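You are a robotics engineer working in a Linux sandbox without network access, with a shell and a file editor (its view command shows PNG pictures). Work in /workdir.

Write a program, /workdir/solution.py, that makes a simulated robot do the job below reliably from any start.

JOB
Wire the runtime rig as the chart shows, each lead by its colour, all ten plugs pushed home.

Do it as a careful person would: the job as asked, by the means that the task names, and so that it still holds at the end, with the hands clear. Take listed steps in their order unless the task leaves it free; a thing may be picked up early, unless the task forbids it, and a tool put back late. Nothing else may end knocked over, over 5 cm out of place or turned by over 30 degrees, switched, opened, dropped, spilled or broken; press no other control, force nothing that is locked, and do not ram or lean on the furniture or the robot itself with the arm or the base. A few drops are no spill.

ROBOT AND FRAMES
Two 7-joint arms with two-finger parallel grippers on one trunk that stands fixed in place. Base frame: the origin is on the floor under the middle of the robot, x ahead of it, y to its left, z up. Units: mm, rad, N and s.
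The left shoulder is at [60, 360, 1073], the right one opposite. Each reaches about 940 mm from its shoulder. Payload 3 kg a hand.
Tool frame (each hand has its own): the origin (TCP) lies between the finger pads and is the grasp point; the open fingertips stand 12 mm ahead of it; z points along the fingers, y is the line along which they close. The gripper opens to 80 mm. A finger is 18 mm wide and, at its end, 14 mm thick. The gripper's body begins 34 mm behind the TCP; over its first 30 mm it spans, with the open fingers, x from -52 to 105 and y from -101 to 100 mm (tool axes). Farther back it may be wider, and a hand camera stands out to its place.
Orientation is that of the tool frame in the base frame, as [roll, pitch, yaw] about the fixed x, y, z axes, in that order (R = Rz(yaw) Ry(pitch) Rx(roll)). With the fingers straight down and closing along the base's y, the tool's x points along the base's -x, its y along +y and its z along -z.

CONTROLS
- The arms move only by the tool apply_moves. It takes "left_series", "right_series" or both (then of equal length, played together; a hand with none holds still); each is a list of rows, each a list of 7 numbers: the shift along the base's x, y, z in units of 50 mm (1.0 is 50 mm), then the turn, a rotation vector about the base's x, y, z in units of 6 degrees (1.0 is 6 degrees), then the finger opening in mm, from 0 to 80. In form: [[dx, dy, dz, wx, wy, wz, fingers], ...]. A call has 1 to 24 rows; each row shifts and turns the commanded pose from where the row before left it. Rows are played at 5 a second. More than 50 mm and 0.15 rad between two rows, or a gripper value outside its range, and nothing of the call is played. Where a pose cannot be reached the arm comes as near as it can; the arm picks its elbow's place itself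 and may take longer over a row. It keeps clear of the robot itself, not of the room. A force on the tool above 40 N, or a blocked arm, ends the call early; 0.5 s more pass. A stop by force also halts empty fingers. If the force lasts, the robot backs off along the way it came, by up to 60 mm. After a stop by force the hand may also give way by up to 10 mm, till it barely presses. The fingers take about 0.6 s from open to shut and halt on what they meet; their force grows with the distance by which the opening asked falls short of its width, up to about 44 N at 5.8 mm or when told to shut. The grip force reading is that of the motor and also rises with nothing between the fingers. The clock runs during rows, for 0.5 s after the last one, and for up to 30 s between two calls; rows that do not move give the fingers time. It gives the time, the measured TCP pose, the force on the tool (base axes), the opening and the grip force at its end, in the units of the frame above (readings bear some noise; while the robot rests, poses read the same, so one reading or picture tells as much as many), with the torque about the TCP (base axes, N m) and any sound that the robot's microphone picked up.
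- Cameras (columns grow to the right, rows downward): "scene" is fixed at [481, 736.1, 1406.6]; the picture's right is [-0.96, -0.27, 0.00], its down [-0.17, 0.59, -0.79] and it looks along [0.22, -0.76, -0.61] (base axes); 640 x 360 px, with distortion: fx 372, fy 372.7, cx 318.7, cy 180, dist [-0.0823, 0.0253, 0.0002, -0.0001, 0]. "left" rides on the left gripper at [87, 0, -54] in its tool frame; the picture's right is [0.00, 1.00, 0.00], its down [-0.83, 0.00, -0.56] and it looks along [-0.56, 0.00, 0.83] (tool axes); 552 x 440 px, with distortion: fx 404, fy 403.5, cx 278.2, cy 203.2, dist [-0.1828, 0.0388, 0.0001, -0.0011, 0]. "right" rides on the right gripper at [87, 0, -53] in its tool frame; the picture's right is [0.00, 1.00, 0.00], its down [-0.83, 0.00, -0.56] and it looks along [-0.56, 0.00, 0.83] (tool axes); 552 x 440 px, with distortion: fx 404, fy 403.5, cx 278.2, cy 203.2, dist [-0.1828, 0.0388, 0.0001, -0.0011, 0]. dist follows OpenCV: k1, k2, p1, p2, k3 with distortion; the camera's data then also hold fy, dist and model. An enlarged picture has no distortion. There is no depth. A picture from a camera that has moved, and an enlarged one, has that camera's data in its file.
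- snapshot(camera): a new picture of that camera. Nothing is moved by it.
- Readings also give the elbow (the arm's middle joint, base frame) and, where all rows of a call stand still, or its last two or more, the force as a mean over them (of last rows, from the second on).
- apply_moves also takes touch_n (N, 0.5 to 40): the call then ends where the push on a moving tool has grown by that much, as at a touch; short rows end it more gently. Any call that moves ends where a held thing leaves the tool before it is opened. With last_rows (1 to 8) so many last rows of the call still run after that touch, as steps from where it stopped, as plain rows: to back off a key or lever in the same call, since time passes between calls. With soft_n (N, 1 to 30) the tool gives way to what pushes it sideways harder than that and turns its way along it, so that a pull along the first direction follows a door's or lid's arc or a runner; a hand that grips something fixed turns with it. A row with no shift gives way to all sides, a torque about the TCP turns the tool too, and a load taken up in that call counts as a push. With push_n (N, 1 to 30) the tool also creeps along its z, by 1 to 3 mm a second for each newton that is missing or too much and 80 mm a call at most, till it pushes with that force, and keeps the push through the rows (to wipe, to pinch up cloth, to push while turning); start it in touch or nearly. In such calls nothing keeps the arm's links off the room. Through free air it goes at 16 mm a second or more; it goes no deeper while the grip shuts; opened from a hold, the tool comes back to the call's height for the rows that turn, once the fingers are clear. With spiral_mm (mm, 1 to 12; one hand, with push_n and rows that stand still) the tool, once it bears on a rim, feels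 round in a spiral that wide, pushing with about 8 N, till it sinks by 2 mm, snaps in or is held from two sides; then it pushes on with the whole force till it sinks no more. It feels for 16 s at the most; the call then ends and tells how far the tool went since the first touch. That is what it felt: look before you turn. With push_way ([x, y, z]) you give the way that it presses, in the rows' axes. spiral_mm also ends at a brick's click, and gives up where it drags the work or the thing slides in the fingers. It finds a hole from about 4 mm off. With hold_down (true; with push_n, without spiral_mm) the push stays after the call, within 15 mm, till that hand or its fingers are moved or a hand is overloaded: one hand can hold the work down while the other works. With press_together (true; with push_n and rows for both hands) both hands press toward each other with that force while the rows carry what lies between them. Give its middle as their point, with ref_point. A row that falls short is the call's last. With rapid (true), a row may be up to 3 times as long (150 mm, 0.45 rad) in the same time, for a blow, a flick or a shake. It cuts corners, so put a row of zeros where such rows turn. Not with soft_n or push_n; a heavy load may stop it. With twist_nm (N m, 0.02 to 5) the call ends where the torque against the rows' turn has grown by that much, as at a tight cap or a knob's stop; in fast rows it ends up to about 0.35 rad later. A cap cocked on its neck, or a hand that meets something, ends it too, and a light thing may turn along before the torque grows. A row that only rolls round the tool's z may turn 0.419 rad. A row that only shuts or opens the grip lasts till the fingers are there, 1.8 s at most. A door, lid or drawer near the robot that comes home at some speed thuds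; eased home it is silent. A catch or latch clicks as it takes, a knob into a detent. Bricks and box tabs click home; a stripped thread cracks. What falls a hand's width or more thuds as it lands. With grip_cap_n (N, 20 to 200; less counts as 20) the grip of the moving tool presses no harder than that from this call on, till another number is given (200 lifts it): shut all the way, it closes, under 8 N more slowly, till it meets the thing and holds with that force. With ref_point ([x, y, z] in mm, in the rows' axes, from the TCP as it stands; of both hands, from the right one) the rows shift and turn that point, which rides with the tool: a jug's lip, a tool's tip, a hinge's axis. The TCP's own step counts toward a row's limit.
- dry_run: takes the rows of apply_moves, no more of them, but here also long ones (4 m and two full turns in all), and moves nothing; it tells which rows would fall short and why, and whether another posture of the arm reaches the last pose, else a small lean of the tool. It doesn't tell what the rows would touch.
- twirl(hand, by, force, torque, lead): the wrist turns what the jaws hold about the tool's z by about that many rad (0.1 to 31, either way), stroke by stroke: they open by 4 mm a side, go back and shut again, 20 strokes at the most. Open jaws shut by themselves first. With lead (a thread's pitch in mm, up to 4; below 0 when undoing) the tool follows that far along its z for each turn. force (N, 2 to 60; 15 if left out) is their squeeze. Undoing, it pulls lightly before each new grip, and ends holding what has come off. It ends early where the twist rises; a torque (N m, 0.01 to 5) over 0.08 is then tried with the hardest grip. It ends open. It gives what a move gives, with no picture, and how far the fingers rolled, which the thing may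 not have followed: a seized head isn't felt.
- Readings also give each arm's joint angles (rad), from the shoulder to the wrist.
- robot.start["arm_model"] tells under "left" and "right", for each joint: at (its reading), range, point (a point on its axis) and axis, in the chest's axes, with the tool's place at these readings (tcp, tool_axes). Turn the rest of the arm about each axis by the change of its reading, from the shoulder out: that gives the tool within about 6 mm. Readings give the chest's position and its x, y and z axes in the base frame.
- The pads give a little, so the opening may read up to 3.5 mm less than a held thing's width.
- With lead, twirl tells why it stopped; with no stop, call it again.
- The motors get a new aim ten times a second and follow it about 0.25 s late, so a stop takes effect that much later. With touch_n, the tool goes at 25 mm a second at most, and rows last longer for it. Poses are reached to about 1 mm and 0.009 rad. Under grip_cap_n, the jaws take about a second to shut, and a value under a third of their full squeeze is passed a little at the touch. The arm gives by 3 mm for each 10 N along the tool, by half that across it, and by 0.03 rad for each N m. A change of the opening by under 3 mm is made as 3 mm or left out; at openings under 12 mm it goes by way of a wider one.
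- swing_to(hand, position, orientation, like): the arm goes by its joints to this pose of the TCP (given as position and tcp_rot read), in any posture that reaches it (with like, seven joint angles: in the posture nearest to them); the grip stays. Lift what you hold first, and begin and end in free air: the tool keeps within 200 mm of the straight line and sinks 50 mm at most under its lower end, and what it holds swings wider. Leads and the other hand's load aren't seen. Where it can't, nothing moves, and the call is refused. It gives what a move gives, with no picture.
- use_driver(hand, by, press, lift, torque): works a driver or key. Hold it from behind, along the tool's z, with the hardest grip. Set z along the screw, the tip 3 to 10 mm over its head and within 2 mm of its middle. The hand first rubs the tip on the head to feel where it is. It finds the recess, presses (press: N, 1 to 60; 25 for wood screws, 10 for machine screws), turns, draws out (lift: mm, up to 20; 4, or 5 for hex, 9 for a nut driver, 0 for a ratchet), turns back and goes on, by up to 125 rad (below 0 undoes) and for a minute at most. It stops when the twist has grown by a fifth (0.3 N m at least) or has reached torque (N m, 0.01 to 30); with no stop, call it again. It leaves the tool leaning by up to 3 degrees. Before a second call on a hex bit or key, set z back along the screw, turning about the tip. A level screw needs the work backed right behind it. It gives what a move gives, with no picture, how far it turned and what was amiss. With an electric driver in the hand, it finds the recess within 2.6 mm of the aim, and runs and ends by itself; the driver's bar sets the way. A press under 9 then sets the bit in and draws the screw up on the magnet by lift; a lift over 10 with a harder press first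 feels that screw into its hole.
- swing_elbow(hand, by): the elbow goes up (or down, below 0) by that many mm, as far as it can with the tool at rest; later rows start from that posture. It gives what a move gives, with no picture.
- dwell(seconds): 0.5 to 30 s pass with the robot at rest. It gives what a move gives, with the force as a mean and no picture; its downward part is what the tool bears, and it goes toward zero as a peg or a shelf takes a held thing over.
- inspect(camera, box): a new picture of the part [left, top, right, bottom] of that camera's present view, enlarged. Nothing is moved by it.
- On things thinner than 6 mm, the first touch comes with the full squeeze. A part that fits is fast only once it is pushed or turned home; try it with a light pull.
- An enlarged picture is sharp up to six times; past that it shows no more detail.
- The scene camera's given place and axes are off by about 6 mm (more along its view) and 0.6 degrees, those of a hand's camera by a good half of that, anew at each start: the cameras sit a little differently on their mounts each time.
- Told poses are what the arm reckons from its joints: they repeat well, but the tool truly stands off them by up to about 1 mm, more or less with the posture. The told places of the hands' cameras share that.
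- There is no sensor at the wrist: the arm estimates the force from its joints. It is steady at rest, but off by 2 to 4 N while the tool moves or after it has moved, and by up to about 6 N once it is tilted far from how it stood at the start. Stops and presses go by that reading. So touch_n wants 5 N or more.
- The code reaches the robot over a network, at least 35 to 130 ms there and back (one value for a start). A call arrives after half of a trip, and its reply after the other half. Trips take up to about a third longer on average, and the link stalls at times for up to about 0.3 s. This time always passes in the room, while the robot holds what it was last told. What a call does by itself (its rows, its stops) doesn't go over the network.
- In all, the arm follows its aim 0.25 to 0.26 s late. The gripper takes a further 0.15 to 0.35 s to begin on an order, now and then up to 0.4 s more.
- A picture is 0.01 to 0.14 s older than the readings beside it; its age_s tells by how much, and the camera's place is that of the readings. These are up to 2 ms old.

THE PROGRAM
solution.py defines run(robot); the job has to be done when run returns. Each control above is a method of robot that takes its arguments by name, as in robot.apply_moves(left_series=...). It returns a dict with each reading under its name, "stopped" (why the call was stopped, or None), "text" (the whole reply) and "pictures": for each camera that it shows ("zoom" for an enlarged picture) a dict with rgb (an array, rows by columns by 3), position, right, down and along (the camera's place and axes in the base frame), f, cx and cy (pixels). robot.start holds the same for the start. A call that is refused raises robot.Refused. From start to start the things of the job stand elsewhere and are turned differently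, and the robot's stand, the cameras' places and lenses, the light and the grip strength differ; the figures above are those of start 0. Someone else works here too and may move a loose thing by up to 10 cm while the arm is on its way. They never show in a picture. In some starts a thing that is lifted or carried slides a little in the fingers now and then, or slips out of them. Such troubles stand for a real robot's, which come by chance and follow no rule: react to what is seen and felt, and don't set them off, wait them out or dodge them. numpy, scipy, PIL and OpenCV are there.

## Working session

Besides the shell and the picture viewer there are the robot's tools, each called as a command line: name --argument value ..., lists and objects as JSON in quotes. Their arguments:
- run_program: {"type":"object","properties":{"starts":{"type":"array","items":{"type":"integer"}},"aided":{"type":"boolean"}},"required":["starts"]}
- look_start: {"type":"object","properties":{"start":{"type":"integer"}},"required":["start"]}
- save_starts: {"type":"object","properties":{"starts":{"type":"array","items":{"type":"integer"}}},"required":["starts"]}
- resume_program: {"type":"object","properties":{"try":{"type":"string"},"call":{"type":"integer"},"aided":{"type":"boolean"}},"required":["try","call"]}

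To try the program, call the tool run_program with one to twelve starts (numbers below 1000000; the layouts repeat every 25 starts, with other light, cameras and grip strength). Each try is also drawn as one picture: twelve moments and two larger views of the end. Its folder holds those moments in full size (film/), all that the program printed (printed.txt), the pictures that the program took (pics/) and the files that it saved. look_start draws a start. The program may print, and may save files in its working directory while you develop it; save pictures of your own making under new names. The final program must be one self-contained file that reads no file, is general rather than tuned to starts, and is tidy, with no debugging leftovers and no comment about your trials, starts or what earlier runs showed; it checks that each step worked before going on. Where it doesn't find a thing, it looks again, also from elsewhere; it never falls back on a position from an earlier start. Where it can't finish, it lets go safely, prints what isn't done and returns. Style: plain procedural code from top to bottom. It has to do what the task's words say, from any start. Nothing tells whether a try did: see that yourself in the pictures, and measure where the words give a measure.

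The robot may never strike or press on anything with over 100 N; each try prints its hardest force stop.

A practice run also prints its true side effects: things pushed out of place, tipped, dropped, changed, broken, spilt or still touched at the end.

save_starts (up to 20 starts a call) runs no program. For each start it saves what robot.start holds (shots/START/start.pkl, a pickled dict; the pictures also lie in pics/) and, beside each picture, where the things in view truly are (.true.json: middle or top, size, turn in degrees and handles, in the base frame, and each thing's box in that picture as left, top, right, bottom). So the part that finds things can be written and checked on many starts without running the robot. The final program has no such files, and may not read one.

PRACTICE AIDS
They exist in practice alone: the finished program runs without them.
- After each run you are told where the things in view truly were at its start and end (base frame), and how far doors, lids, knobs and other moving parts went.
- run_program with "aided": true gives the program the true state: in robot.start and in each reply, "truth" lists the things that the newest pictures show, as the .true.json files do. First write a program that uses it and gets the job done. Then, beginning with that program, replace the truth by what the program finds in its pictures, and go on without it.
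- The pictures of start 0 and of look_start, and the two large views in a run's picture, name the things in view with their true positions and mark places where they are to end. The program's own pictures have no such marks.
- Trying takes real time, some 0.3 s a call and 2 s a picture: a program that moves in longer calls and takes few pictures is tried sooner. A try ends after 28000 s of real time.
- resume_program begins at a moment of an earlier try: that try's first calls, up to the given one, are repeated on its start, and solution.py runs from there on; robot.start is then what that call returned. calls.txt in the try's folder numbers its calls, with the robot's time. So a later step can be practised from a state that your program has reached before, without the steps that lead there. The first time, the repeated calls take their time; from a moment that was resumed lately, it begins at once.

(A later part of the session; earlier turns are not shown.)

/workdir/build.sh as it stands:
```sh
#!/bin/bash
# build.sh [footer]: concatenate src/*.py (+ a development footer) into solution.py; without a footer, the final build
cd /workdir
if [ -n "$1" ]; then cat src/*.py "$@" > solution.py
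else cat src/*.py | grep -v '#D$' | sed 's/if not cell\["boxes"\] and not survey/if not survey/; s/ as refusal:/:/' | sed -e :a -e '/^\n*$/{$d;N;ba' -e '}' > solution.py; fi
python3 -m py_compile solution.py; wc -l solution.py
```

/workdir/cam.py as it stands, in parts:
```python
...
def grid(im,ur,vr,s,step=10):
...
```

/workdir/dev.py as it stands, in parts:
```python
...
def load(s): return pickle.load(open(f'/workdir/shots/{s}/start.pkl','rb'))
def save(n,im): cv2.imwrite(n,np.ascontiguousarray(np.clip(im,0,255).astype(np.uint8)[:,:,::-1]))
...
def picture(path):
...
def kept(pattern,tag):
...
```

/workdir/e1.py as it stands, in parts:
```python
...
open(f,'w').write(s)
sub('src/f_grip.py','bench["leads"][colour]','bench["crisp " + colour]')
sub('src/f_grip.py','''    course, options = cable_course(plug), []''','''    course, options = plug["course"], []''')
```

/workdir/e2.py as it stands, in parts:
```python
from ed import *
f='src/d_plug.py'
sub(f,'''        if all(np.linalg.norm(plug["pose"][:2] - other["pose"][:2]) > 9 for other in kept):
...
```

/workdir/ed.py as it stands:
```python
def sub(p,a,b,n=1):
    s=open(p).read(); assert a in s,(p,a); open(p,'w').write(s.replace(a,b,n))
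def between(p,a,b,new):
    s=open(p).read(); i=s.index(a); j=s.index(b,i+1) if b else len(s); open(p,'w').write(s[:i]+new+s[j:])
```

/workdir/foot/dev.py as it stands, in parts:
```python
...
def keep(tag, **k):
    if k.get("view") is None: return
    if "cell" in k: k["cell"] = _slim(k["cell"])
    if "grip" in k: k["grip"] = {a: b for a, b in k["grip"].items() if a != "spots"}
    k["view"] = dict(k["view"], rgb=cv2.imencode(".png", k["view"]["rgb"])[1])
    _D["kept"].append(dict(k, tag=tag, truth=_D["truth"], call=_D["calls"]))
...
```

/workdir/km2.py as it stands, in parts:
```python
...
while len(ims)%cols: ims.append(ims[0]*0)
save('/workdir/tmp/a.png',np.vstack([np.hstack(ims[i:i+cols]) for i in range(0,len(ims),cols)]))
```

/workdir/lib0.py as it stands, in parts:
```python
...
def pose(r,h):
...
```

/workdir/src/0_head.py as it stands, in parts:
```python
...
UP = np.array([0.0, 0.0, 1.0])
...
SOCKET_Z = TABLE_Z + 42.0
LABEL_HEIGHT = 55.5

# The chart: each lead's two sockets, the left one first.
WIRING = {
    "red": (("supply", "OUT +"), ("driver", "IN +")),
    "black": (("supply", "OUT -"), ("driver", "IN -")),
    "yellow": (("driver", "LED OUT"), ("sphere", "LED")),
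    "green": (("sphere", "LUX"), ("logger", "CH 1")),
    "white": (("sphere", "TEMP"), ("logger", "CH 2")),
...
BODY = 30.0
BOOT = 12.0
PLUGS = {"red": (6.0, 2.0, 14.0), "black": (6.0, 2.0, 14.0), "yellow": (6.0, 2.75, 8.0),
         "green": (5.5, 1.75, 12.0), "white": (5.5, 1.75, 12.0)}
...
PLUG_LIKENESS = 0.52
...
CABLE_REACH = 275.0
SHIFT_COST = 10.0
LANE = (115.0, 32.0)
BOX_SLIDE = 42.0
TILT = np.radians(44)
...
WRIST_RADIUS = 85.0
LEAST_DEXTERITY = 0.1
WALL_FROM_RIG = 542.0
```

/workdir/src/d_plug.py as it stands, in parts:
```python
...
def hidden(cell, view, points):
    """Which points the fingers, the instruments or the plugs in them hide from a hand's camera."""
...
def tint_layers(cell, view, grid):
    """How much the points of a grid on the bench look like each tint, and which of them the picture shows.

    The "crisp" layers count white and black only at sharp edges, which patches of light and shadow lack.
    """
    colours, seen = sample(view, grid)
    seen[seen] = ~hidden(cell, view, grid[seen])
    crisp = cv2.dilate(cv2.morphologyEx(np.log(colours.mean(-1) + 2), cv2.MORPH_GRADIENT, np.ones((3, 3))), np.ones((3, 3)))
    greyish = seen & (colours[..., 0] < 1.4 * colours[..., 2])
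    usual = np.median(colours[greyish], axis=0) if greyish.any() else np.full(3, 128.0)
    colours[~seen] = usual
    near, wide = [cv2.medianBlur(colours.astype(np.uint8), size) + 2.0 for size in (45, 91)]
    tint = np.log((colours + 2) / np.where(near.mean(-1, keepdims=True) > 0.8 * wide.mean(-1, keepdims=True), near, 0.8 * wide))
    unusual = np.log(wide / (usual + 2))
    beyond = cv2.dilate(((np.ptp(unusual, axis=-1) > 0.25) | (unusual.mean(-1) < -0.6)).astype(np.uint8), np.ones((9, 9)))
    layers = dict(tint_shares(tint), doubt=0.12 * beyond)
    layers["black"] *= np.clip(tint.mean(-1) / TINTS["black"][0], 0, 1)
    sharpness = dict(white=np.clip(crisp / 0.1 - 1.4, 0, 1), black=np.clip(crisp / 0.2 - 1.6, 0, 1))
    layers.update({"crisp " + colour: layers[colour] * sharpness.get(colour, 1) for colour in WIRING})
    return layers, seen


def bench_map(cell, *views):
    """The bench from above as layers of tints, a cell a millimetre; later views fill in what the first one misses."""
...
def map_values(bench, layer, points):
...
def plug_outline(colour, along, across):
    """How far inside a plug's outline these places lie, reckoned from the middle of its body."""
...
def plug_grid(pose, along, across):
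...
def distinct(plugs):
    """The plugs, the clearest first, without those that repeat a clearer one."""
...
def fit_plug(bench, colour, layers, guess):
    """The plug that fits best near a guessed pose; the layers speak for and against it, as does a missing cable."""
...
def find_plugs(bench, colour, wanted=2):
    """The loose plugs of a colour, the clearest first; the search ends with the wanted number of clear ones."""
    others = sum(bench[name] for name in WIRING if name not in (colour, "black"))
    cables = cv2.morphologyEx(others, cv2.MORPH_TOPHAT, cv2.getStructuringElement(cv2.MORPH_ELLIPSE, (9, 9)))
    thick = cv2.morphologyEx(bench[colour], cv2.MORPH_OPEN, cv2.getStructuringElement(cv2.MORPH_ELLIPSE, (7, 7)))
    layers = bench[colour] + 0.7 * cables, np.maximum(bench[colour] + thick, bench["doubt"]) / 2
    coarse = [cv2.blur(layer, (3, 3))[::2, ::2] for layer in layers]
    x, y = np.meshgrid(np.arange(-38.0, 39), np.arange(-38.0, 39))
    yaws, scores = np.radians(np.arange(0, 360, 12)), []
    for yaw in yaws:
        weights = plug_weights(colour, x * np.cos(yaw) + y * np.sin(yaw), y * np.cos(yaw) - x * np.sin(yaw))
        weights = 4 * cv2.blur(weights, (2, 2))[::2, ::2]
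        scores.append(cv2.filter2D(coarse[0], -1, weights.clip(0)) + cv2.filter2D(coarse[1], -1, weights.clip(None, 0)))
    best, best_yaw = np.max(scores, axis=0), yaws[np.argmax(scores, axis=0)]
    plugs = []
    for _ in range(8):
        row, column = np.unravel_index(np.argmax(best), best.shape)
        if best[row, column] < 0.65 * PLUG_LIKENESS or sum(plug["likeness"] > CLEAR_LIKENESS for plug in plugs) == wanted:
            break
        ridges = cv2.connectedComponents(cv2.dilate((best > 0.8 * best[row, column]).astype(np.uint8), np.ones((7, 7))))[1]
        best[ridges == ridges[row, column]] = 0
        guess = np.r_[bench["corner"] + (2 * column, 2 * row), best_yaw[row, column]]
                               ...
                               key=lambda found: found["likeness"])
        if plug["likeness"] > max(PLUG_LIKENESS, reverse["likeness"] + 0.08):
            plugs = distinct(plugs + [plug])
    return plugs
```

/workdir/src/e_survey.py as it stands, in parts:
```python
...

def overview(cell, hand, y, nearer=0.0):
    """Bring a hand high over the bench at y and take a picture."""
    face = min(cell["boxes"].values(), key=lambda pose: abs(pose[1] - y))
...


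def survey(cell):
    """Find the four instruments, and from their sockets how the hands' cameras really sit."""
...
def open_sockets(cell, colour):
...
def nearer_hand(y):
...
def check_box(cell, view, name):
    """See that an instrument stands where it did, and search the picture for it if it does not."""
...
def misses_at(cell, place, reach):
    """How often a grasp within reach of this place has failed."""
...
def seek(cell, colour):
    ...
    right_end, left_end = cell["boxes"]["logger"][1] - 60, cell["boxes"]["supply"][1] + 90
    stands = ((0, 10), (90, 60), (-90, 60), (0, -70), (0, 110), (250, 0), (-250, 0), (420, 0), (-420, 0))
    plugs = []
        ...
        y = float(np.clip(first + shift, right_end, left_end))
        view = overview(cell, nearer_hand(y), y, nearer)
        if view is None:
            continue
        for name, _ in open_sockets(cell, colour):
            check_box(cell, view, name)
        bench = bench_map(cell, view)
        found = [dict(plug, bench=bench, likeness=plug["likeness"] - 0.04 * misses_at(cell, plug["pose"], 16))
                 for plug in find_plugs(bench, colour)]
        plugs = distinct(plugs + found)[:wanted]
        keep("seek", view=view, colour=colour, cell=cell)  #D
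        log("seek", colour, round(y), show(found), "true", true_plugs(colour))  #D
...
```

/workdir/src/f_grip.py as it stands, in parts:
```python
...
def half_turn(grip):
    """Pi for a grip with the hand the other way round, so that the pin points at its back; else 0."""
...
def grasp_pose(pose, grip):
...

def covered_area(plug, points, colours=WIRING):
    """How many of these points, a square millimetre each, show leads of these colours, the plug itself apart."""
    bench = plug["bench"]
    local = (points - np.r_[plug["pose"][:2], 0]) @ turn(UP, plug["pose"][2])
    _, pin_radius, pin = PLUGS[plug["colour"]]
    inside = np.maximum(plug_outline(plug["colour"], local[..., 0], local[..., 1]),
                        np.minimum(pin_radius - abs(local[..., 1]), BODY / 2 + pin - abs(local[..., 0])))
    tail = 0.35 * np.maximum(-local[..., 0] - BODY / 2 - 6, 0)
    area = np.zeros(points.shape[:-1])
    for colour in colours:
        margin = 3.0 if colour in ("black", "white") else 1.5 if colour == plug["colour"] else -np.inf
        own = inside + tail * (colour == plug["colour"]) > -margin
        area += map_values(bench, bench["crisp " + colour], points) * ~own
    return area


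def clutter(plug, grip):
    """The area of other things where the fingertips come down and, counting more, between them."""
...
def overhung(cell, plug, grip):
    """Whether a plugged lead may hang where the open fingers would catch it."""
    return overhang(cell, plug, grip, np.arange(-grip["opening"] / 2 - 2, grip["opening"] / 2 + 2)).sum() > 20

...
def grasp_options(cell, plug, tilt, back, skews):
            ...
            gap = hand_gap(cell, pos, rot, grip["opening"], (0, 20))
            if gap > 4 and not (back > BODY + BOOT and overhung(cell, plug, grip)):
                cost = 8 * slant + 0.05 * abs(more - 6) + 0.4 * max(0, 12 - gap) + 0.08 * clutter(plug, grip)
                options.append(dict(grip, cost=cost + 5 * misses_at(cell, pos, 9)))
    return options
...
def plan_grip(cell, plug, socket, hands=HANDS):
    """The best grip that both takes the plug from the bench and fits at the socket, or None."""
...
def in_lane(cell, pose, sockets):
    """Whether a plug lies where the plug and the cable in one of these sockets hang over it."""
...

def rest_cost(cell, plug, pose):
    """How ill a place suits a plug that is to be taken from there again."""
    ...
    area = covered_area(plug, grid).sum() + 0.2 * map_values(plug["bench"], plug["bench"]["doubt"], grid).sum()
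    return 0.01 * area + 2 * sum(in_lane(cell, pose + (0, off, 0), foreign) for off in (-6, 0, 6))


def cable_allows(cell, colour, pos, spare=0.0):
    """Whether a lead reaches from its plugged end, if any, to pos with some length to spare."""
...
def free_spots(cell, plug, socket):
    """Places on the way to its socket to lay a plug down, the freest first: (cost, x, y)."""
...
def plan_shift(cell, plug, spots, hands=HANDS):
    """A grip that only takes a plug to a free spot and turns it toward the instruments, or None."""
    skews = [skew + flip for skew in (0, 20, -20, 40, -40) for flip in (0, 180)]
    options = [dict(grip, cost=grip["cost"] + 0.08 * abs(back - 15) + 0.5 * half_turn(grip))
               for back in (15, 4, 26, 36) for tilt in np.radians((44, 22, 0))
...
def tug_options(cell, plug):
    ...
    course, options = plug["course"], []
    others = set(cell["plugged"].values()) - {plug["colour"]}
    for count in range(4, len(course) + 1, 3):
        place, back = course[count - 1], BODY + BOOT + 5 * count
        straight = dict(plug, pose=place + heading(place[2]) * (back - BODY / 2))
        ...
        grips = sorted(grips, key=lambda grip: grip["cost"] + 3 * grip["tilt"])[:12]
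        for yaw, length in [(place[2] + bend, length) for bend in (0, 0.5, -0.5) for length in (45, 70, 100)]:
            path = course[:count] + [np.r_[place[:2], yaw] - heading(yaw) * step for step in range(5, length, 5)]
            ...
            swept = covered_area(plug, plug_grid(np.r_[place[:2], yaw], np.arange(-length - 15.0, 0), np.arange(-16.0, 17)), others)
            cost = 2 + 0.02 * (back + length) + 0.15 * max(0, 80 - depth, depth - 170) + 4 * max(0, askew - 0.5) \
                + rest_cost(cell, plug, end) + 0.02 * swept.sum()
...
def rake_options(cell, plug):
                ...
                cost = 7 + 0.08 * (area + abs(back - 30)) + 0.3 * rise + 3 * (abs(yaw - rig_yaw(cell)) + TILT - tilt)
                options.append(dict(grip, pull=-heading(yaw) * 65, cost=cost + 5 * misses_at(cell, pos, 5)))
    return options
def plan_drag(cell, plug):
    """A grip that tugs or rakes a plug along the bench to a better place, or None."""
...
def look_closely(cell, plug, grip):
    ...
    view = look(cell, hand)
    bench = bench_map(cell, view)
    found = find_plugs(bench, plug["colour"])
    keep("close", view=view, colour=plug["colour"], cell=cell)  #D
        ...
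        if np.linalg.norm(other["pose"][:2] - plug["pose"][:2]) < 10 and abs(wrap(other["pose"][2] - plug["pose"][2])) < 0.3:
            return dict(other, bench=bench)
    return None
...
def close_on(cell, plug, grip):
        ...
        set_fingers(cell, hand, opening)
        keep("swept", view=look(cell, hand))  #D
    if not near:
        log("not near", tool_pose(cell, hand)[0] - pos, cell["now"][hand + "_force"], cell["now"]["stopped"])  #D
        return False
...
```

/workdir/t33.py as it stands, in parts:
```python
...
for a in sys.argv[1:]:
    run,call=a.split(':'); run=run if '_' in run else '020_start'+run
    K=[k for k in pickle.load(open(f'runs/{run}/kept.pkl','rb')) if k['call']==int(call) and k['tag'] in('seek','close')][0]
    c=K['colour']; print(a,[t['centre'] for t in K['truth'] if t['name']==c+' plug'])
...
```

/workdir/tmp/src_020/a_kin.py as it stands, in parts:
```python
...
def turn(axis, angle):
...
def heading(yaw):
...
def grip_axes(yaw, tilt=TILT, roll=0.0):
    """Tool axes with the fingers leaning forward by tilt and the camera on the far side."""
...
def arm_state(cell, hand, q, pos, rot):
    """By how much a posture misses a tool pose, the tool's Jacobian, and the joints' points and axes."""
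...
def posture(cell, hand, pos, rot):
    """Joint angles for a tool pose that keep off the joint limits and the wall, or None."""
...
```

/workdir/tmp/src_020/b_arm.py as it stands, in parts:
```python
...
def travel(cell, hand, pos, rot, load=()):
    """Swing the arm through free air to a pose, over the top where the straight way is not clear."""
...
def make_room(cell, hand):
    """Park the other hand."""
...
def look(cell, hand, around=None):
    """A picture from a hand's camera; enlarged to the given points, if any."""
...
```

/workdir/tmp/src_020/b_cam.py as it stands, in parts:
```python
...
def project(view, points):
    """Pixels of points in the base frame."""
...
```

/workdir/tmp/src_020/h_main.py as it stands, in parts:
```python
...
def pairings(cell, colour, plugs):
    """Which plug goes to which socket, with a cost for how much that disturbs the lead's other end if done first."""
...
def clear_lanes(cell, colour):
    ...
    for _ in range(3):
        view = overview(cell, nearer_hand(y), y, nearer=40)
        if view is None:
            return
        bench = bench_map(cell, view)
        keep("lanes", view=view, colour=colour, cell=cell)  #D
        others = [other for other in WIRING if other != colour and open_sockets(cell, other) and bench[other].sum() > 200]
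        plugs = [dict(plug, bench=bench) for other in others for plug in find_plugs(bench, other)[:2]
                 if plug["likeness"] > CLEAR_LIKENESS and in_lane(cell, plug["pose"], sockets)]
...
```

```bash
cd /workdir && cat > e3.py <<'E'
from ed import *
f='src/d_plug.py'
sub(f,'''        if plug["likeness"] > max(PLUG_LIKENESS, reverse["likeness"] + 0.08):
            plugs = distinct(plugs + [plug])''','''        if plug["likeness"] > max(PLUG_LIKENESS, reverse["likeness"] + 0.08):
            longer = fit_plug(bench, colour, layers, plug["pose"] + heading(plug["pose"][2]) * 12)
            plugs = distinct(plugs + [max(plug, longer, key=lambda found: found["likeness"])])''')
sub(f,'''    seen[seen] = ~hidden(cell, view, grid[seen])
''','''    seen &= grid[..., 0] > max(pose[0] for pose in cell["boxes"].values()) - BENCH_DEPTH
    seen[seen] = ~hidden(cell, view, grid[seen])
''')
f='src/0_head.py'
sub(f,'LABEL_HEIGHT = 55.5\n','LABEL_HEIGHT = 55.5\nBENCH_DEPTH = 265.0\nCAMERA_MOUNT = np.array([87.0, 0.0, -54.0])\n')
sub(f,'SHIFT_COST = 10.0\n','SHIFT_COST = 10.0\nOVERHANG_COST = 40.0\n')
sub(f,'LEAST_DEXTERITY = 0.1\n','LEAST_DEXTERITY = 0.12\n')
f='src/e_survey.py'
between(f,'def overview','def survey','''def overview(cell, hand, y, nearer=0.0, tilt=TILT):
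    """Bring a hand's camera high over the bench at y and take a picture."""
    face = min(cell["boxes"].values(), key=lambda pose: abs(pose[1] - y))
    camera = np.array([face[0] - 185 + nearer, max(y, cell["wall"] + 230), 1050])
    rot = grip_axes(0.1 if hand == "left" else -0.1, tilt)
    if make_room(cell, hand) and travel(cell, hand, camera - rot @ CAMERA_MOUNT, rot):
        return look(cell, hand)
    return None


def panorama(cell, y, nearer):
    """Pictures of the bench at y: one toward the instruments, and one of what the fingers hide in that."""
    views = [overview(cell, nearer_hand(y), y, nearer, tilt) for tilt in (TILT, TILT - 0.35)]
    return [view for view in views if view is not None]


''')
sub(f,'''(-90, 60), (0, -70), (0, 110)''','''(-90, 60), (0, -40), (0, 110)''')
sub(f,'''        view = overview(cell, nearer_hand(y), y, nearer)
        if view is None:
            continue
        for name, _ in open_sockets(cell, colour):
            check_box(cell, view, name)
        bench = bench_map(cell, view)
        found = [dict(plug, bench=bench, likeness=plug["likeness"] - 0.04 * misses_at(cell, plug["pose"], 16))
                 for plug in find_plugs(bench, colour)]
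''','''        views = panorama(cell, y, nearer)
        if not views:
            continue
        for name, _ in open_sockets(cell, colour):
            check_box(cell, views[0], name)
        found = [dict(plug, likeness=plug["likeness"] - 0.04 * misses_at(cell, plug["pose"], 16))
                 for plug in find_plugs(bench_map(cell, *views), colour, wanted)]
''')
sub(f,'keep("seek", view=view, colour','keep("seek", view=views[0], more=views[1:], colour')
f='src/h_main.py'
sub(f,'''        view = overview(cell, nearer_hand(y), y, nearer=40)
        if view is None:
            return
        bench = bench_map(cell, view)
        keep("lanes", view=view, colour''','''        views = panorama(cell, y, 40)
        if not views:
            return
        bench = bench_map(cell, *views)
        keep("lanes", view=views[0], more=views[1:], colour''')
sub(f,'''[dict(plug, bench=bench) for other in others for plug in find_plugs(bench, other)[:2]''','''[plug for other in others for plug in find_plugs(bench, other)[:2]''')
sub(f,'for _ in range(8):','for _ in range(10):')
f='src/f_grip.py'
sub(f,'''    bench = bench_map(cell, view)
    found = find_plugs(bench, plug["colour"])''','''    found = find_plugs(bench_map(cell, view), plug["colour"])''')
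sub(f,'return dict(other, bench=bench)','return other')
sub(f,'''            if gap > 4 and not (back > BODY + BOOT and overhung(cell, plug, grip)):
                cost = 8 * slant + 0.05 * abs(more - 6) + 0.4 * max(0, 12 - gap) + 0.08 * clutter(plug, grip)
                options.append(dict(grip, cost=cost + 5 * misses_at(cell, pos, 9)))''','''            if gap > 4:
                cost = 8 * slant + 0.05 * abs(more - 6) + 0.4 * max(0, 12 - gap) + 0.08 * clutter(plug, grip)
                cost += OVERHANG_COST * overhung(cell, plug, grip) + 5 * misses_at(cell, pos, 9)
                options.append(dict(grip, cost=cost))''')
sub(f,'''    return 0.01 * area + 2 * sum(''','''    others = set(cell["plugged"].values()) - {plug["colour"]}
    crossed = covered_area(plug, plug_grid(pose, np.arange(-40.0, 8), np.arange(-15.0, 16)), others).sum() > 20
    return 0.01 * area + 8 * crossed + 2 * sum(''')
sub(f,'for length in (45, 70, 100)]','for length in (40, 60, 80, 105)]')
sub(f,'depth - 170)','depth - 200)')
sub(f,'''                options.append(dict(grip, pull=-heading(yaw) * 65, cost=cost + 5 * misses_at(cell, pos, 5)))''','''                cost += OVERHANG_COST * overhung(cell, plug, grip) + 5 * misses_at(cell, pos, 5)
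                options.append(dict(grip, pull=-heading(yaw) * 65, cost=cost))''')
sub(f,'''        keep("swept", view=look(cell, hand))  #D
''','''        keep("swept", view=look(cell, hand))  #D
        near = near and not overhung(cell, dict(plug, bench=bench_map(cell, look(cell, hand))), grip)
''')
sub('foot/dev.py','''    k["view"] = dict(''','''    k["more"] = [dict(v, rgb=cv2.imencode(".png", v["rgb"])[1]) for v in k.get("more", [])]
    k["view"] = dict(''')
E
python3 e3.py; cat > t12.py <<'E'
import sys; from dev import *
import dev; dev.log=lambda *a: None
ims=[]; KK={}
for a in sys.argv[1:]:
    run,call=a.split(':'); run=run if '_' in run else '020_start'+run
    if run not in KK: KK[run]=pickle.load(open(f'runs/{run}/kept.pkl','rb'))
    k=min((k for k in KK[run] if k['tag']=='seek'),key=lambda k:abs(k['call']-int(call)))
    dec=lambda v: dict(v,rgb=cv2.imdecode(v['rgb'],1))
    cell=k['cell']; cell['misses']=[]; v=dec(k['view']); b=bench_map(cell,v,*map(dec,k.get('more',[]))); t=time.time(); im=v['rgb'].copy()
    n=len(open_sockets(cell,k['colour'])); plugs=find_plugs(b,k['colour'],n)[:n]
    P=lambda p: tuple(project(v,np.r_[p[:2],746]).astype(int))
    for c,p,s in (pairings(cell,k['colour'],plugs) if plugs else ()):
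        g=plan_grip(cell,p,s); sh=plan_shift(cell,p,free_spots(cell,p,s)); d=plan_drag(cell,p)
        f=lambda g: g and ' '.join(f"{x[0]}{np.round(g[x],1)}" for x in('cost','tilt','back','skew','rise') if x in g)
        print(a,s[1],round(c,1),'| grip',f(g),'| shift',f(sh),'| drag',f(d),'|',round(time.time()-t),'s')
        for q in p['course']: cv2.circle(im,P(q),1,(255,0,255),-1)
        if d: q=grasp_pose(d['pose'],d)[0]; cv2.arrowedLine(im,P(q),P(q+d['pull']),(0,255,255),2)
        if sh: cv2.arrowedLine(im,P(grasp_pose(sh['pose'],sh)[0]),P(sh['aim'][0]),(255,128,0),1)
    cv2.putText(im,a,(4,16),0,.6,(255,255,0),2)
    ims.append(cv2.resize(im,None,fx=.8,fy=.8,interpolation=cv2.INTER_AREA))
while len(ims)%4: ims.append(ims[0]*0)
save('/workdir/tmp/a.png',np.vstack([np.hstack(ims[i:i+4]) for i in range(0,len(ims),4)]))
E
python3 t12.py 8:335 4:331 6:385 13:375 13:403 1:248 1:283 6:562 11:380 22:365 12:340 8:280
```

```text
8:335 CH 1 0.0 | grip c5.1 t0.6 b20 s-0.2 | shift c4.7 t0.0 b36 s0.0 | drag c4.2 t0.0 b62.0 s3.1 | 8 s
8:335 LUX 1.7 | grip c7.0 t0.6 b26 s0.0 | shift c6.8 t0.8 b36 s-0.3 | drag c4.7 t0.0 b62.0 s3.1 | 13 s
4:331 LUX 0.0 | grip c40.9 t0.8 b23 s0.0 | shift c2.5 t0.4 b15 s0.0 | drag c5.6 t0.0 b62.0 s0.0 | 6 s
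4:331 CH 1 9.3 | grip c0.0 t0.8 b23 s0.0 | shift c2.0 t0.4 b15 s0.0 | drag c4.7 t0.0 b62.0 s0.0 | 11 s
6:385 CH 1 0.0 | grip c5.9 t0.7 b23 s-0.2 | shift c1.8 t0.4 b15 s0.0 | drag c4.3 t0.0 b62.0 s3.1 | 8 s
6:385 LUX 1.6 | grip c43.5 t0.7 b26 s0.0 | shift c4.0 t0.4 b4 s0.0 | drag c4.7 t0.0 b62.0 s3.1 | 13 s
13:375 CH 1 0.0 | grip None | shift c54.6 t0.8 b36 s0.3 | drag c8.4 t0.0 b137.0 s0.0 | 8 s
13:403 CH 1 0.0 | grip None | shift None | drag c12.0 t0.8 b92.0 s0.0 | 7 s
1:248 LED OUT 0.0 | grip c55.3 t0.6 b20 s0.3 | shift c48.3 t0.4 b15 s0.3 | drag c19.5 t0.4 b152.0 s0.0 | 6 s
1:283 LED OUT 0.0 | grip None | shift c4.4 t0.0 b4 s0.0 | drag c18.6 t0.4 b77.0 s3.1 | 5 s
6:562 LUX 0.0 | grip c42.1 t0.8 b20 s0.0 | shift c3.1 t0.4 b4 s0.0 | drag c5.6 t0.0 b62.0 s3.1 | 9 s
11:380 LUX 0.0 | grip c40.0 t0.8 b23 s0.0 | shift c2.9 t0.4 b15 s0.0 | drag c8.2 t0.0 b77.0 s3.1 | 8 s
22:365 CH 1 0.0 | grip c0.0 t0.8 b23 s0.0 | shift c0.9 t0.8 b15 s0.0 | drag c5.1 t0.0 b62.0 s0.0 | 8 s
12:340 CH 1 0.0 | grip c0.1 t0.8 b23 s0.0 | shift c1.3 t0.8 b15 s0.0 | drag c6.0 t0.0 b62.0 s0.0 | 8 s
8:280 TEMP 0.0 | grip c45.1 t0.8 b23 s-0.2 | shift c10.0 t0.4 b4 s-0.3 | drag c7.3 t0.0 b62.0 s3.1 | 7 s
```

View /workdir/tmp/a.png

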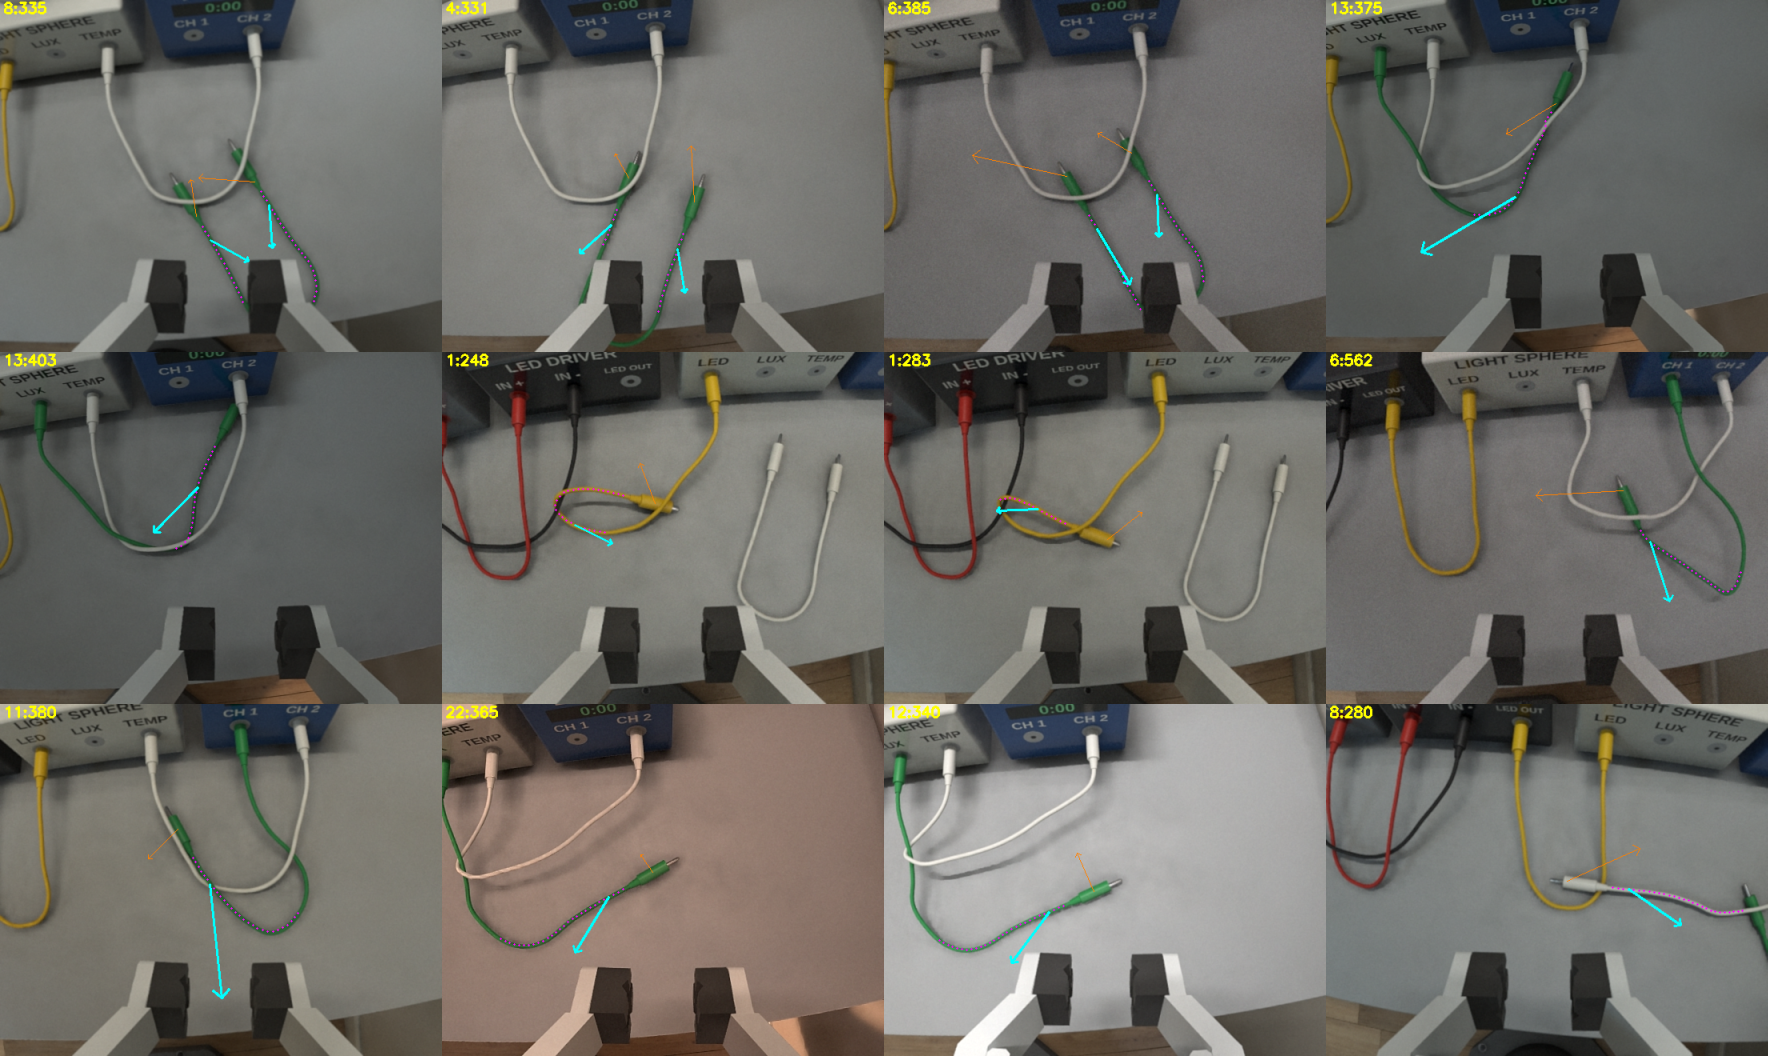

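```bash
cd /workdir && python3 - <<'E'
from ed import *
f='src/f_grip.py'
sub(f,'''np.arange(-grip["opening"] / 2 - 2, grip["opening"] / 2 + 2)).sum() > 20''','''np.arange(-grip["opening"] / 2 - 8, grip["opening"] / 2 + 8)).sum() > 20''')
sub(f,'''np.arange(-40.0, 8), np.arange(-15.0, 16)), others)''','''np.arange(-40.0, 8), np.arange(-19.0, 20)), others)''')
E
python3 t12.py 8:335 4:331 6:385 6:562 11:380 8:280 1:169 21:154 11:180 22:215 22:245 12:300
```

```text
8:335 CH 1 0.0 | grip c44.6 t0.7 b20 s-0.3 | shift c5.2 t0.0 b36 s0.0 | drag c4.2 t0.0 b62.0 s3.1 | 8 s
8:335 LUX 1.7 | grip c42.9 t0.6 b20 s0.0 | shift c9.3 t0.0 b15 s3.5 | drag c4.7 t0.0 b62.0 s3.1 | 14 s
4:331 LUX 0.0 | grip c40.9 t0.8 b23 s0.0 | shift c2.5 t0.4 b15 s0.0 | drag c5.6 t0.0 b62.0 s0.0 | 6 s
4:331 CH 1 9.3 | grip c0.0 t0.8 b23 s0.0 | shift c2.0 t0.4 b15 s0.0 | drag c4.7 t0.0 b62.0 s0.0 | 11 s
6:385 CH 1 0.0 | grip c44.7 t0.8 b20 s-0.3 | shift c3.2 t0.4 b36 s0.0 | drag c4.3 t0.0 b62.0 s3.1 | 8 s
6:385 LUX 1.6 | grip c43.5 t0.7 b26 s0.0 | shift c7.2 t0.0 b4 s3.1 | drag c4.7 t0.0 b62.0 s3.1 | 14 s
6:562 LUX 0.0 | grip c42.1 t0.8 b20 s0.0 | shift c3.1 t0.4 b4 s0.0 | drag c5.6 t0.0 b62.0 s3.1 | 8 s
11:380 LUX 0.0 | grip c40.0 t0.8 b23 s0.0 | shift c2.9 t0.4 b15 s0.0 | drag c8.2 t0.0 b77.0 s3.1 | 10 s
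8:280 TEMP 0.0 | grip c45.1 t0.8 b23 s-0.2 | shift c15.5 t0.0 b4 s0.3 | drag c7.3 t0.0 b62.0 s3.1 | 8 s
1:169 OUT - 0.0 | grip c3.3 t0.8 b23 s0.0 | shift c5.6 t0.8 b26 s0.0 | drag c7.9 t0.0 b137.0 s0.0 | 6 s
21:154 OUT - 0.0 | grip c2.8 t0.8 b23 s-0.2 | shift c4.3 t0.8 b15 s-0.3 | drag c7.3 t0.8 b15.0 s0.0 r0 | 7 s
11:180 IN - 0.0 | grip c51.8 t0.8 b20 s0.3 | shift c51.8 t0.8 b4 s0.3 | drag c9.5 t0.0 b122.0 s0.0 | 9 s
22:215 LED 0.0 | grip c1.6 t0.8 b23 s0.2 | shift c3.4 t0.8 b36 s0.0 | drag c5.1 t0.0 b107.0 s0.0 | 7 s
22:245 CH 2 0.0 | grip c0.0 t0.8 b23 s0.0 | shift c1.7 t0.8 b15 s0.0 | drag c4.1 t0.0 b62.0 s3.1 | 7 s
22:245 TEMP 9.2 | grip c0.0 t0.8 b23 s0.0 | shift c1.7 t0.8 b15 s0.0 | drag c4.3 t0.0 b62.0 s3.1 | 13 s
12:300 LUX 0.0 | grip c2.5 t0.6 b20 s0.0 | shift c1.9 t0.4 b15 s0.0 | drag c6.6 t0.0 b77.0 s0.0 | 8 s
12:300 CH 1 8.4 | grip c0.1 t0.8 b23 s0.0 | shift c2.4 t0.0 b15 s0.0 | drag c4.4 t0.0 b62.0 s0.0 | 13 s
```

View /workdir/tmp/a.png

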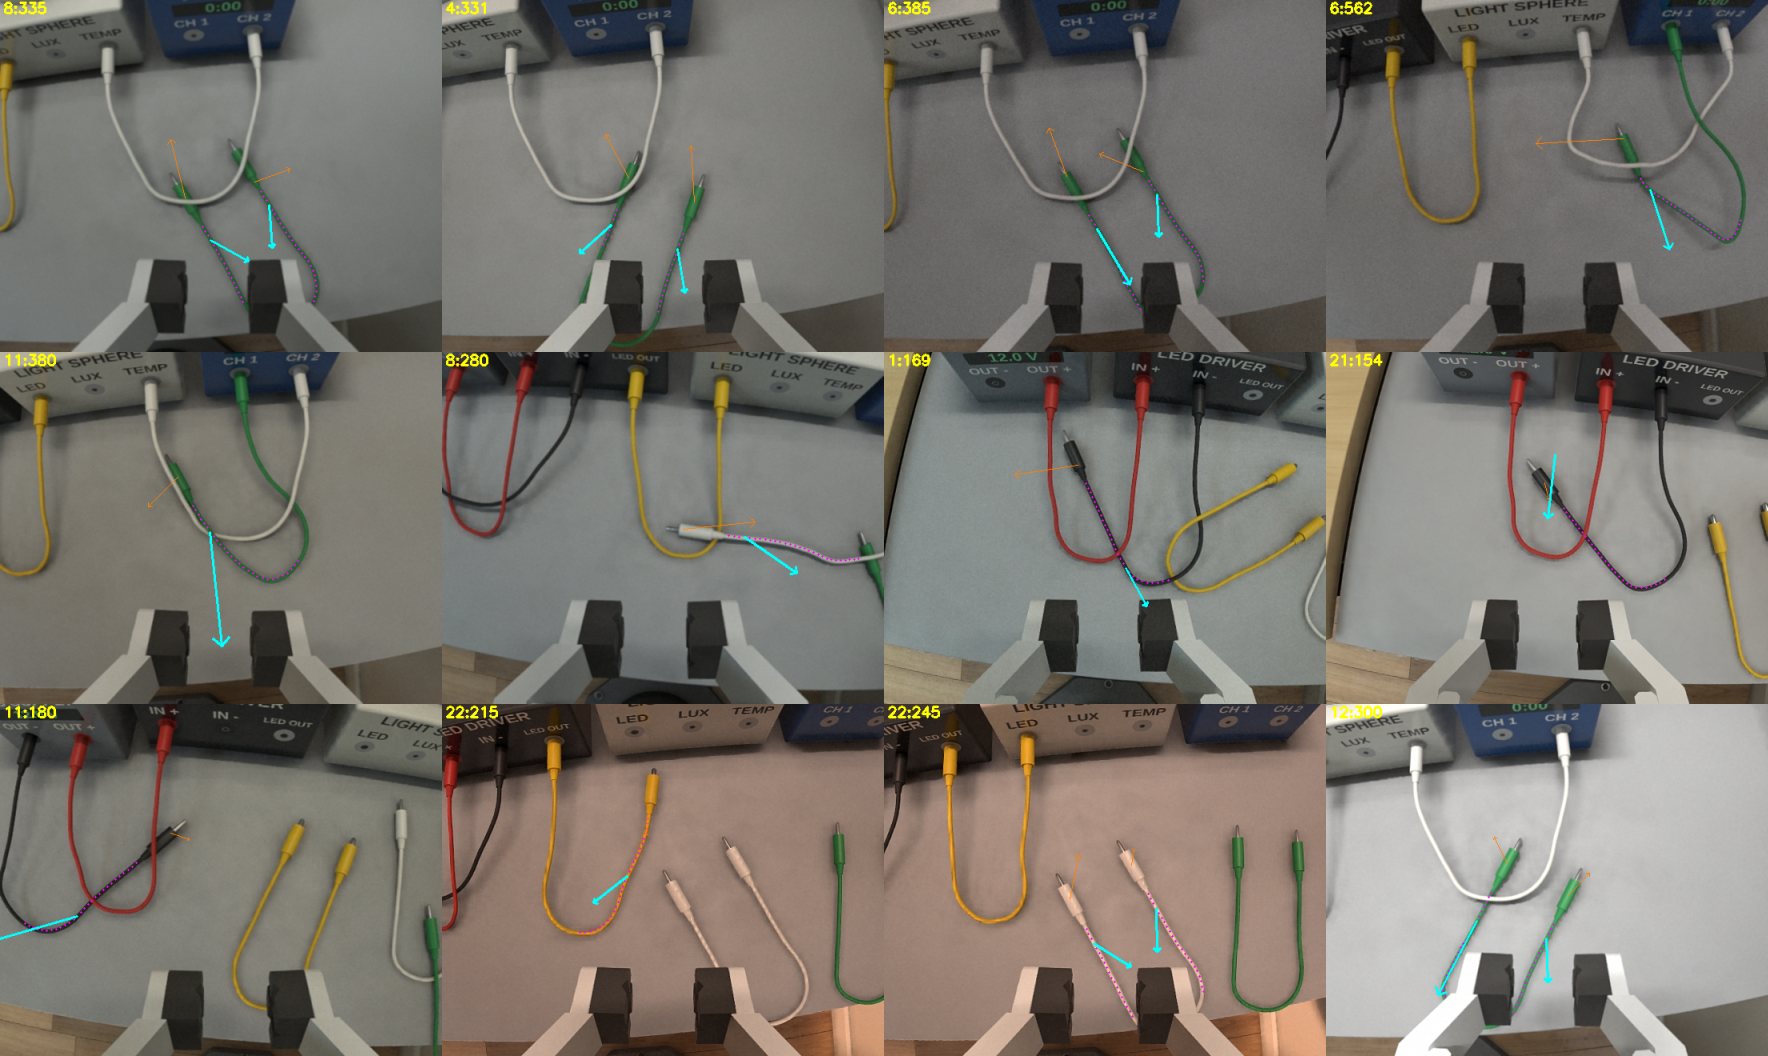

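```bash
cd /workdir && python3 - <<'E'
from ed import *
f='src/f_grip.py'
between(f,'def covered_area','def clutter','''def covered_area(plug, points, colours=WIRING):
    """How many of these points, a square millimetre each, show leads of these colours.

    The plug itself does not count, nor its shadow as black, nor the shine on its pin as white.
    """
    bench = plug["bench"]
    along, across, _ = np.moveaxis((points - np.r_[plug["pose"][:2], 0]) @ turn(UP, plug["pose"][2]), -1, 0)
    _, pin_radius, pin = PLUGS[plug["colour"]]
    in_pin = np.minimum(pin_radius - abs(across), pin / 2 - abs(along - (BODY + pin) / 2))
    inside = np.maximum(plug_outline(plug["colour"], along, across), in_pin)
    own = dict(black=inside > -3, white=in_pin > -2)
    own[plug["colour"]] = inside + 0.35 * np.maximum(-along - BODY / 2 - 6, 0) > (-3 if plug["colour"] in own else -1.5)
    return sum((map_values(bench, bench["crisp " + colour], points) * np.logical_not(own.get(colour)) for colour in colours),
               np.zeros(along.shape))


''')
sub(f,'''def rest_cost(cell, plug, pose):''','''def crossed(cell, plug, pose):
    """Whether another lead that is plugged in runs over a plug at this pose, or close by it."""
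    others = set(cell["plugged"].values()) - {plug["colour"]}
    return covered_area(plug, plug_grid(pose, np.arange(-40.0, 8), np.arange(-19.0, 20)), others).sum() > 20


def rest_cost(cell, plug, pose):''')
between(f,'''    others = set(cell["plugged"].values()) - {plug["colour"]}
    crossed = ''','''def cable_allows''','''    lanes = sum(in_lane(cell, pose + (0, off, 0), foreign) for off in (-6, 0, 6))
    return 0.01 * area + 8 * crossed(cell, plug, pose) + 2 * lanes


''')
sub(f,'''    options = [dict(grip, cost=grip["cost"] + 0.08 * abs(back - 15) + 0.5 * half_turn(grip))''','''    under = crossed(cell, plug, plug["pose"])
    options = [dict(grip, cost=grip["cost"] + 0.08 * abs(back - 15) + 0.5 * half_turn(grip) + 6 * under)''')
E
python3 t12.py 4:331 6:385 11:380 1:169 12:300 22:215 9:330 9:370; ./build.sh foot/dev.py
```

```text
4:331 LUX 0.0 | grip c46.2 t0.8 b20 s0.0 | shift c53.2 t0.8 b15 s0.0 | drag c6.0 t0.0 b62.0 s0.0 | 7 s
4:331 CH 1 9.3 | grip c0.0 t0.8 b23 s0.0 | shift c2.0 t0.4 b15 s0.0 | drag c4.7 t0.0 b62.0 s0.0 | 13 s
6:385 CH 1 0.0 | grip c48.1 t0.6 b26 s0.0 | shift c9.3 t0.4 b36 s0.0 | drag c4.3 t0.0 b62.0 s0.0 | 10 s
6:385 LUX 1.6 | grip c47.3 t0.7 b20 s0.0 | shift c13.2 t0.0 b4 s3.1 | drag c4.7 t0.0 b62.0 s0.0 | 16 s
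11:380 LUX 0.0 | grip c44.9 t0.8 b23 s0.0 | shift c52.4 t0.8 b15 s0.0 | drag c8.7 t0.0 b122.0 s3.1 | 9 s
1:169 OUT - 0.0 | grip c3.4 t0.8 b23 s0.0 | shift c5.6 t0.8 b26 s0.0 | drag c7.9 t0.0 b137.0 s0.0 | 7 s
12:300 LUX 0.0 | grip c2.5 t0.6 b20 s0.0 | shift c8.0 t0.4 b15 s0.0 | drag c6.8 t0.0 b77.0 s0.0 | 8 s
12:300 CH 1 8.4 | grip c0.2 t0.8 b23 s0.0 | shift c2.5 t0.8 b15 s0.0 | drag c4.5 t0.0 b62.0 s0.0 | 15 s
22:215 LED 0.0 | grip c1.6 t0.8 b23 s0.2 | shift c3.5 t0.8 b36 s0.0 | drag c5.1 t0.0 b107.0 s0.0 | 7 s
9:330 CH 1 0.0 | grip c0.8 t0.8 b23 s0.0 | shift c2.2 t0.8 b15 s0.0 | drag c7.4 t0.0 b92.0 s0.0 | 8 s
9:370 CH 1 0.0 | grip c0.8 t0.8 b23 s0.0 | shift c2.2 t0.8 b15 s0.0 | drag c7.4 t0.0 b92.0 s0.0 | 10 s
1688 solution.py
```

View /workdir/tmp/a.png

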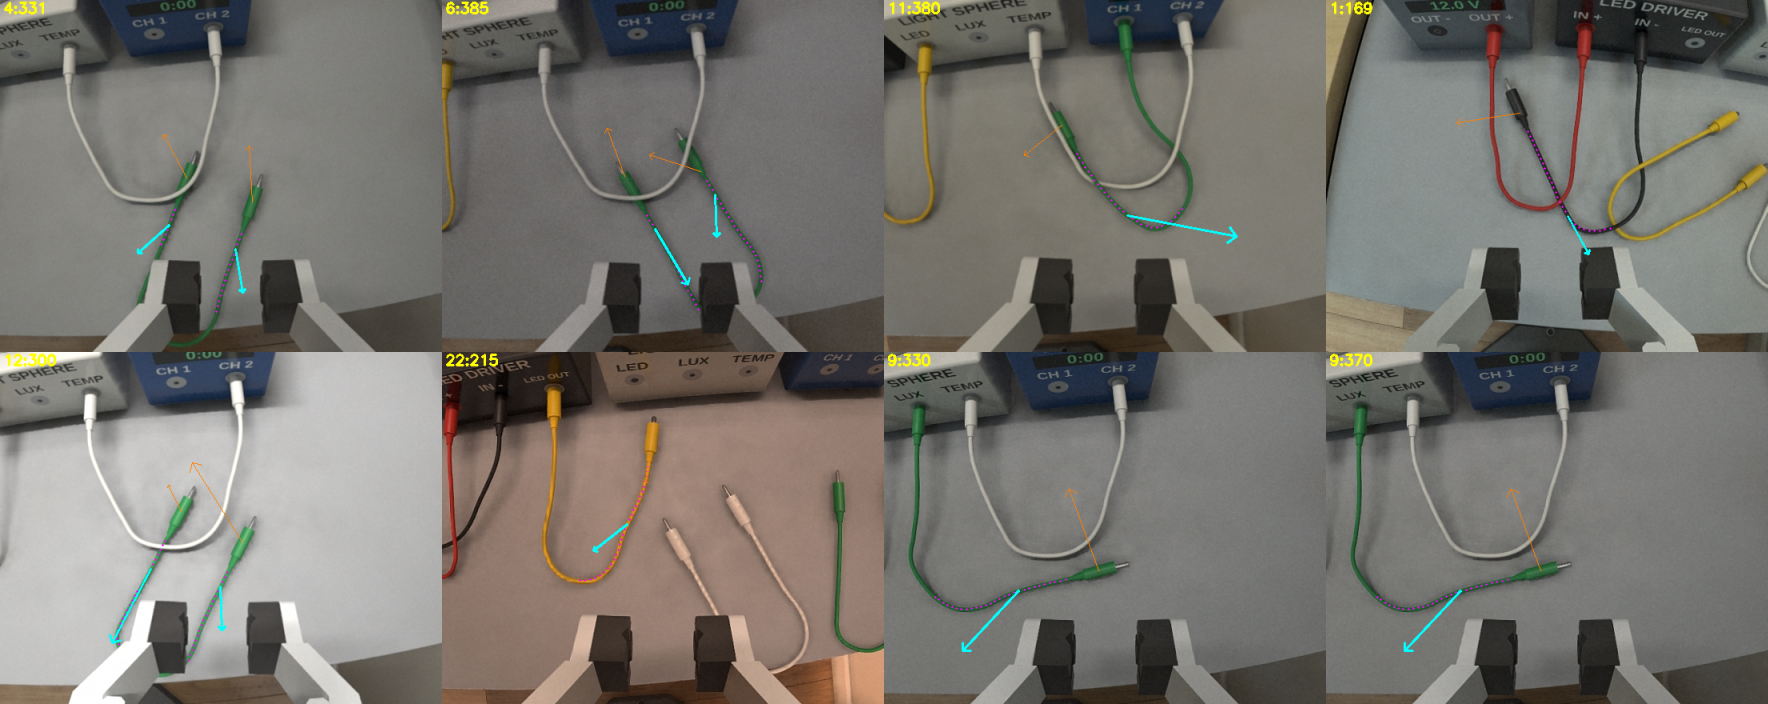

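```bash
cd /workdir && cat > t34.py <<'E'
from dev import *
for run in ('020_start10','020_start13','020_start22','020_start1'):
    cells=pickle.load(open(f'runs/{run}/cells.pkl','rb')); cell=cells[min(cells)]
    fx=cell['boxes']['sphere'][0]; print(run,round(fx),round(cell['wall']))
    for nearer in (-40,10,60,110):
        o=[]
        for y in (cell['boxes']['supply'][1]+90,250,120,1,-1,-120,-220,cell['boxes']['logger'][1]-60):
            h=nearer_hand(y); s=''
            for tilt in (TILT,TILT-.35):
                rot=grip_axes(.1 if h=='left' else -.1,tilt); p=np.array([fx-185+nearer,max(y,cell['wall']+230),1050])-rot@CAMERA_MOUNT
                q=posture(cell,h,p,rot); s+='-- ' if q is None else f"{100*np.linalg.svd(arm_state(cell,h,q,p,rot)[1],compute_uv=False)[-1]:2.0f} "
            o.append(s)
        print('  ',nearer,'|'.join(o))
E
python3 t34.py
```

```text
020_start10 690 -516
   -40 16 -- |15 34 |20 49 |27 44 |24 21 |31 32 |14 -- |15 -- 
   10 15 30 |15 27 |22 49 |32 42 |33 21 |25 30 |16 22 |14 22 
   60 18 25 |16 45 |26 47 |41 43 |40 32 |26 18 |18 19 |14 18 
   110 23 42 |19 45 |31 45 |44 44 |41 40 |27 21 |19 16 |14 15 
020_start13 740 -561
   -40 14 30 |15 27 |22 49 |32 42 |32 34 |22 32 |16 24 |14 23 
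   10 12 21 |16 45 |26 47 |41 42 |41 38 |26 19 |18 20 |12 19 
   60 16 43 |19 45 |31 45 |44 44 |43 43 |29 21 |20 17 |14 16 
   110 19 42 |23 43 |34 44 |43 44 |43 44 |31 32 |21 20 |13 12 
020_start22 788 -619
   -40 15 20 |16 45 |26 48 |41 42 |41 42 |26 31 |18 20 |16 22 
   10 17 44 |19 45 |31 45 |44 44 |44 44 |31 33 |21 23 |16 21 
   60 21 43 |23 43 |34 44 |43 44 |43 44 |34 40 |24 26 |14 17 
   110 24 42 |26 43 |36 44 |42 43 |42 43 |35 43 |26 34 |12 23 
020_start1 740 -667
   -40 16 26 |15 27 |22 49 |32 42 |32 42 |22 42 |16 25 |22 28 
   10 18 46 |16 45 |26 47 |41 42 |41 42 |26 42 |18 35 |25 27 
   60 21 45 |19 45 |31 45 |44 44 |44 44 |31 43 |21 33 |19 27 
   110 25 44 |23 43 |34 44 |43 44 |43 44 |34 44 |25 36 |15 25 
```

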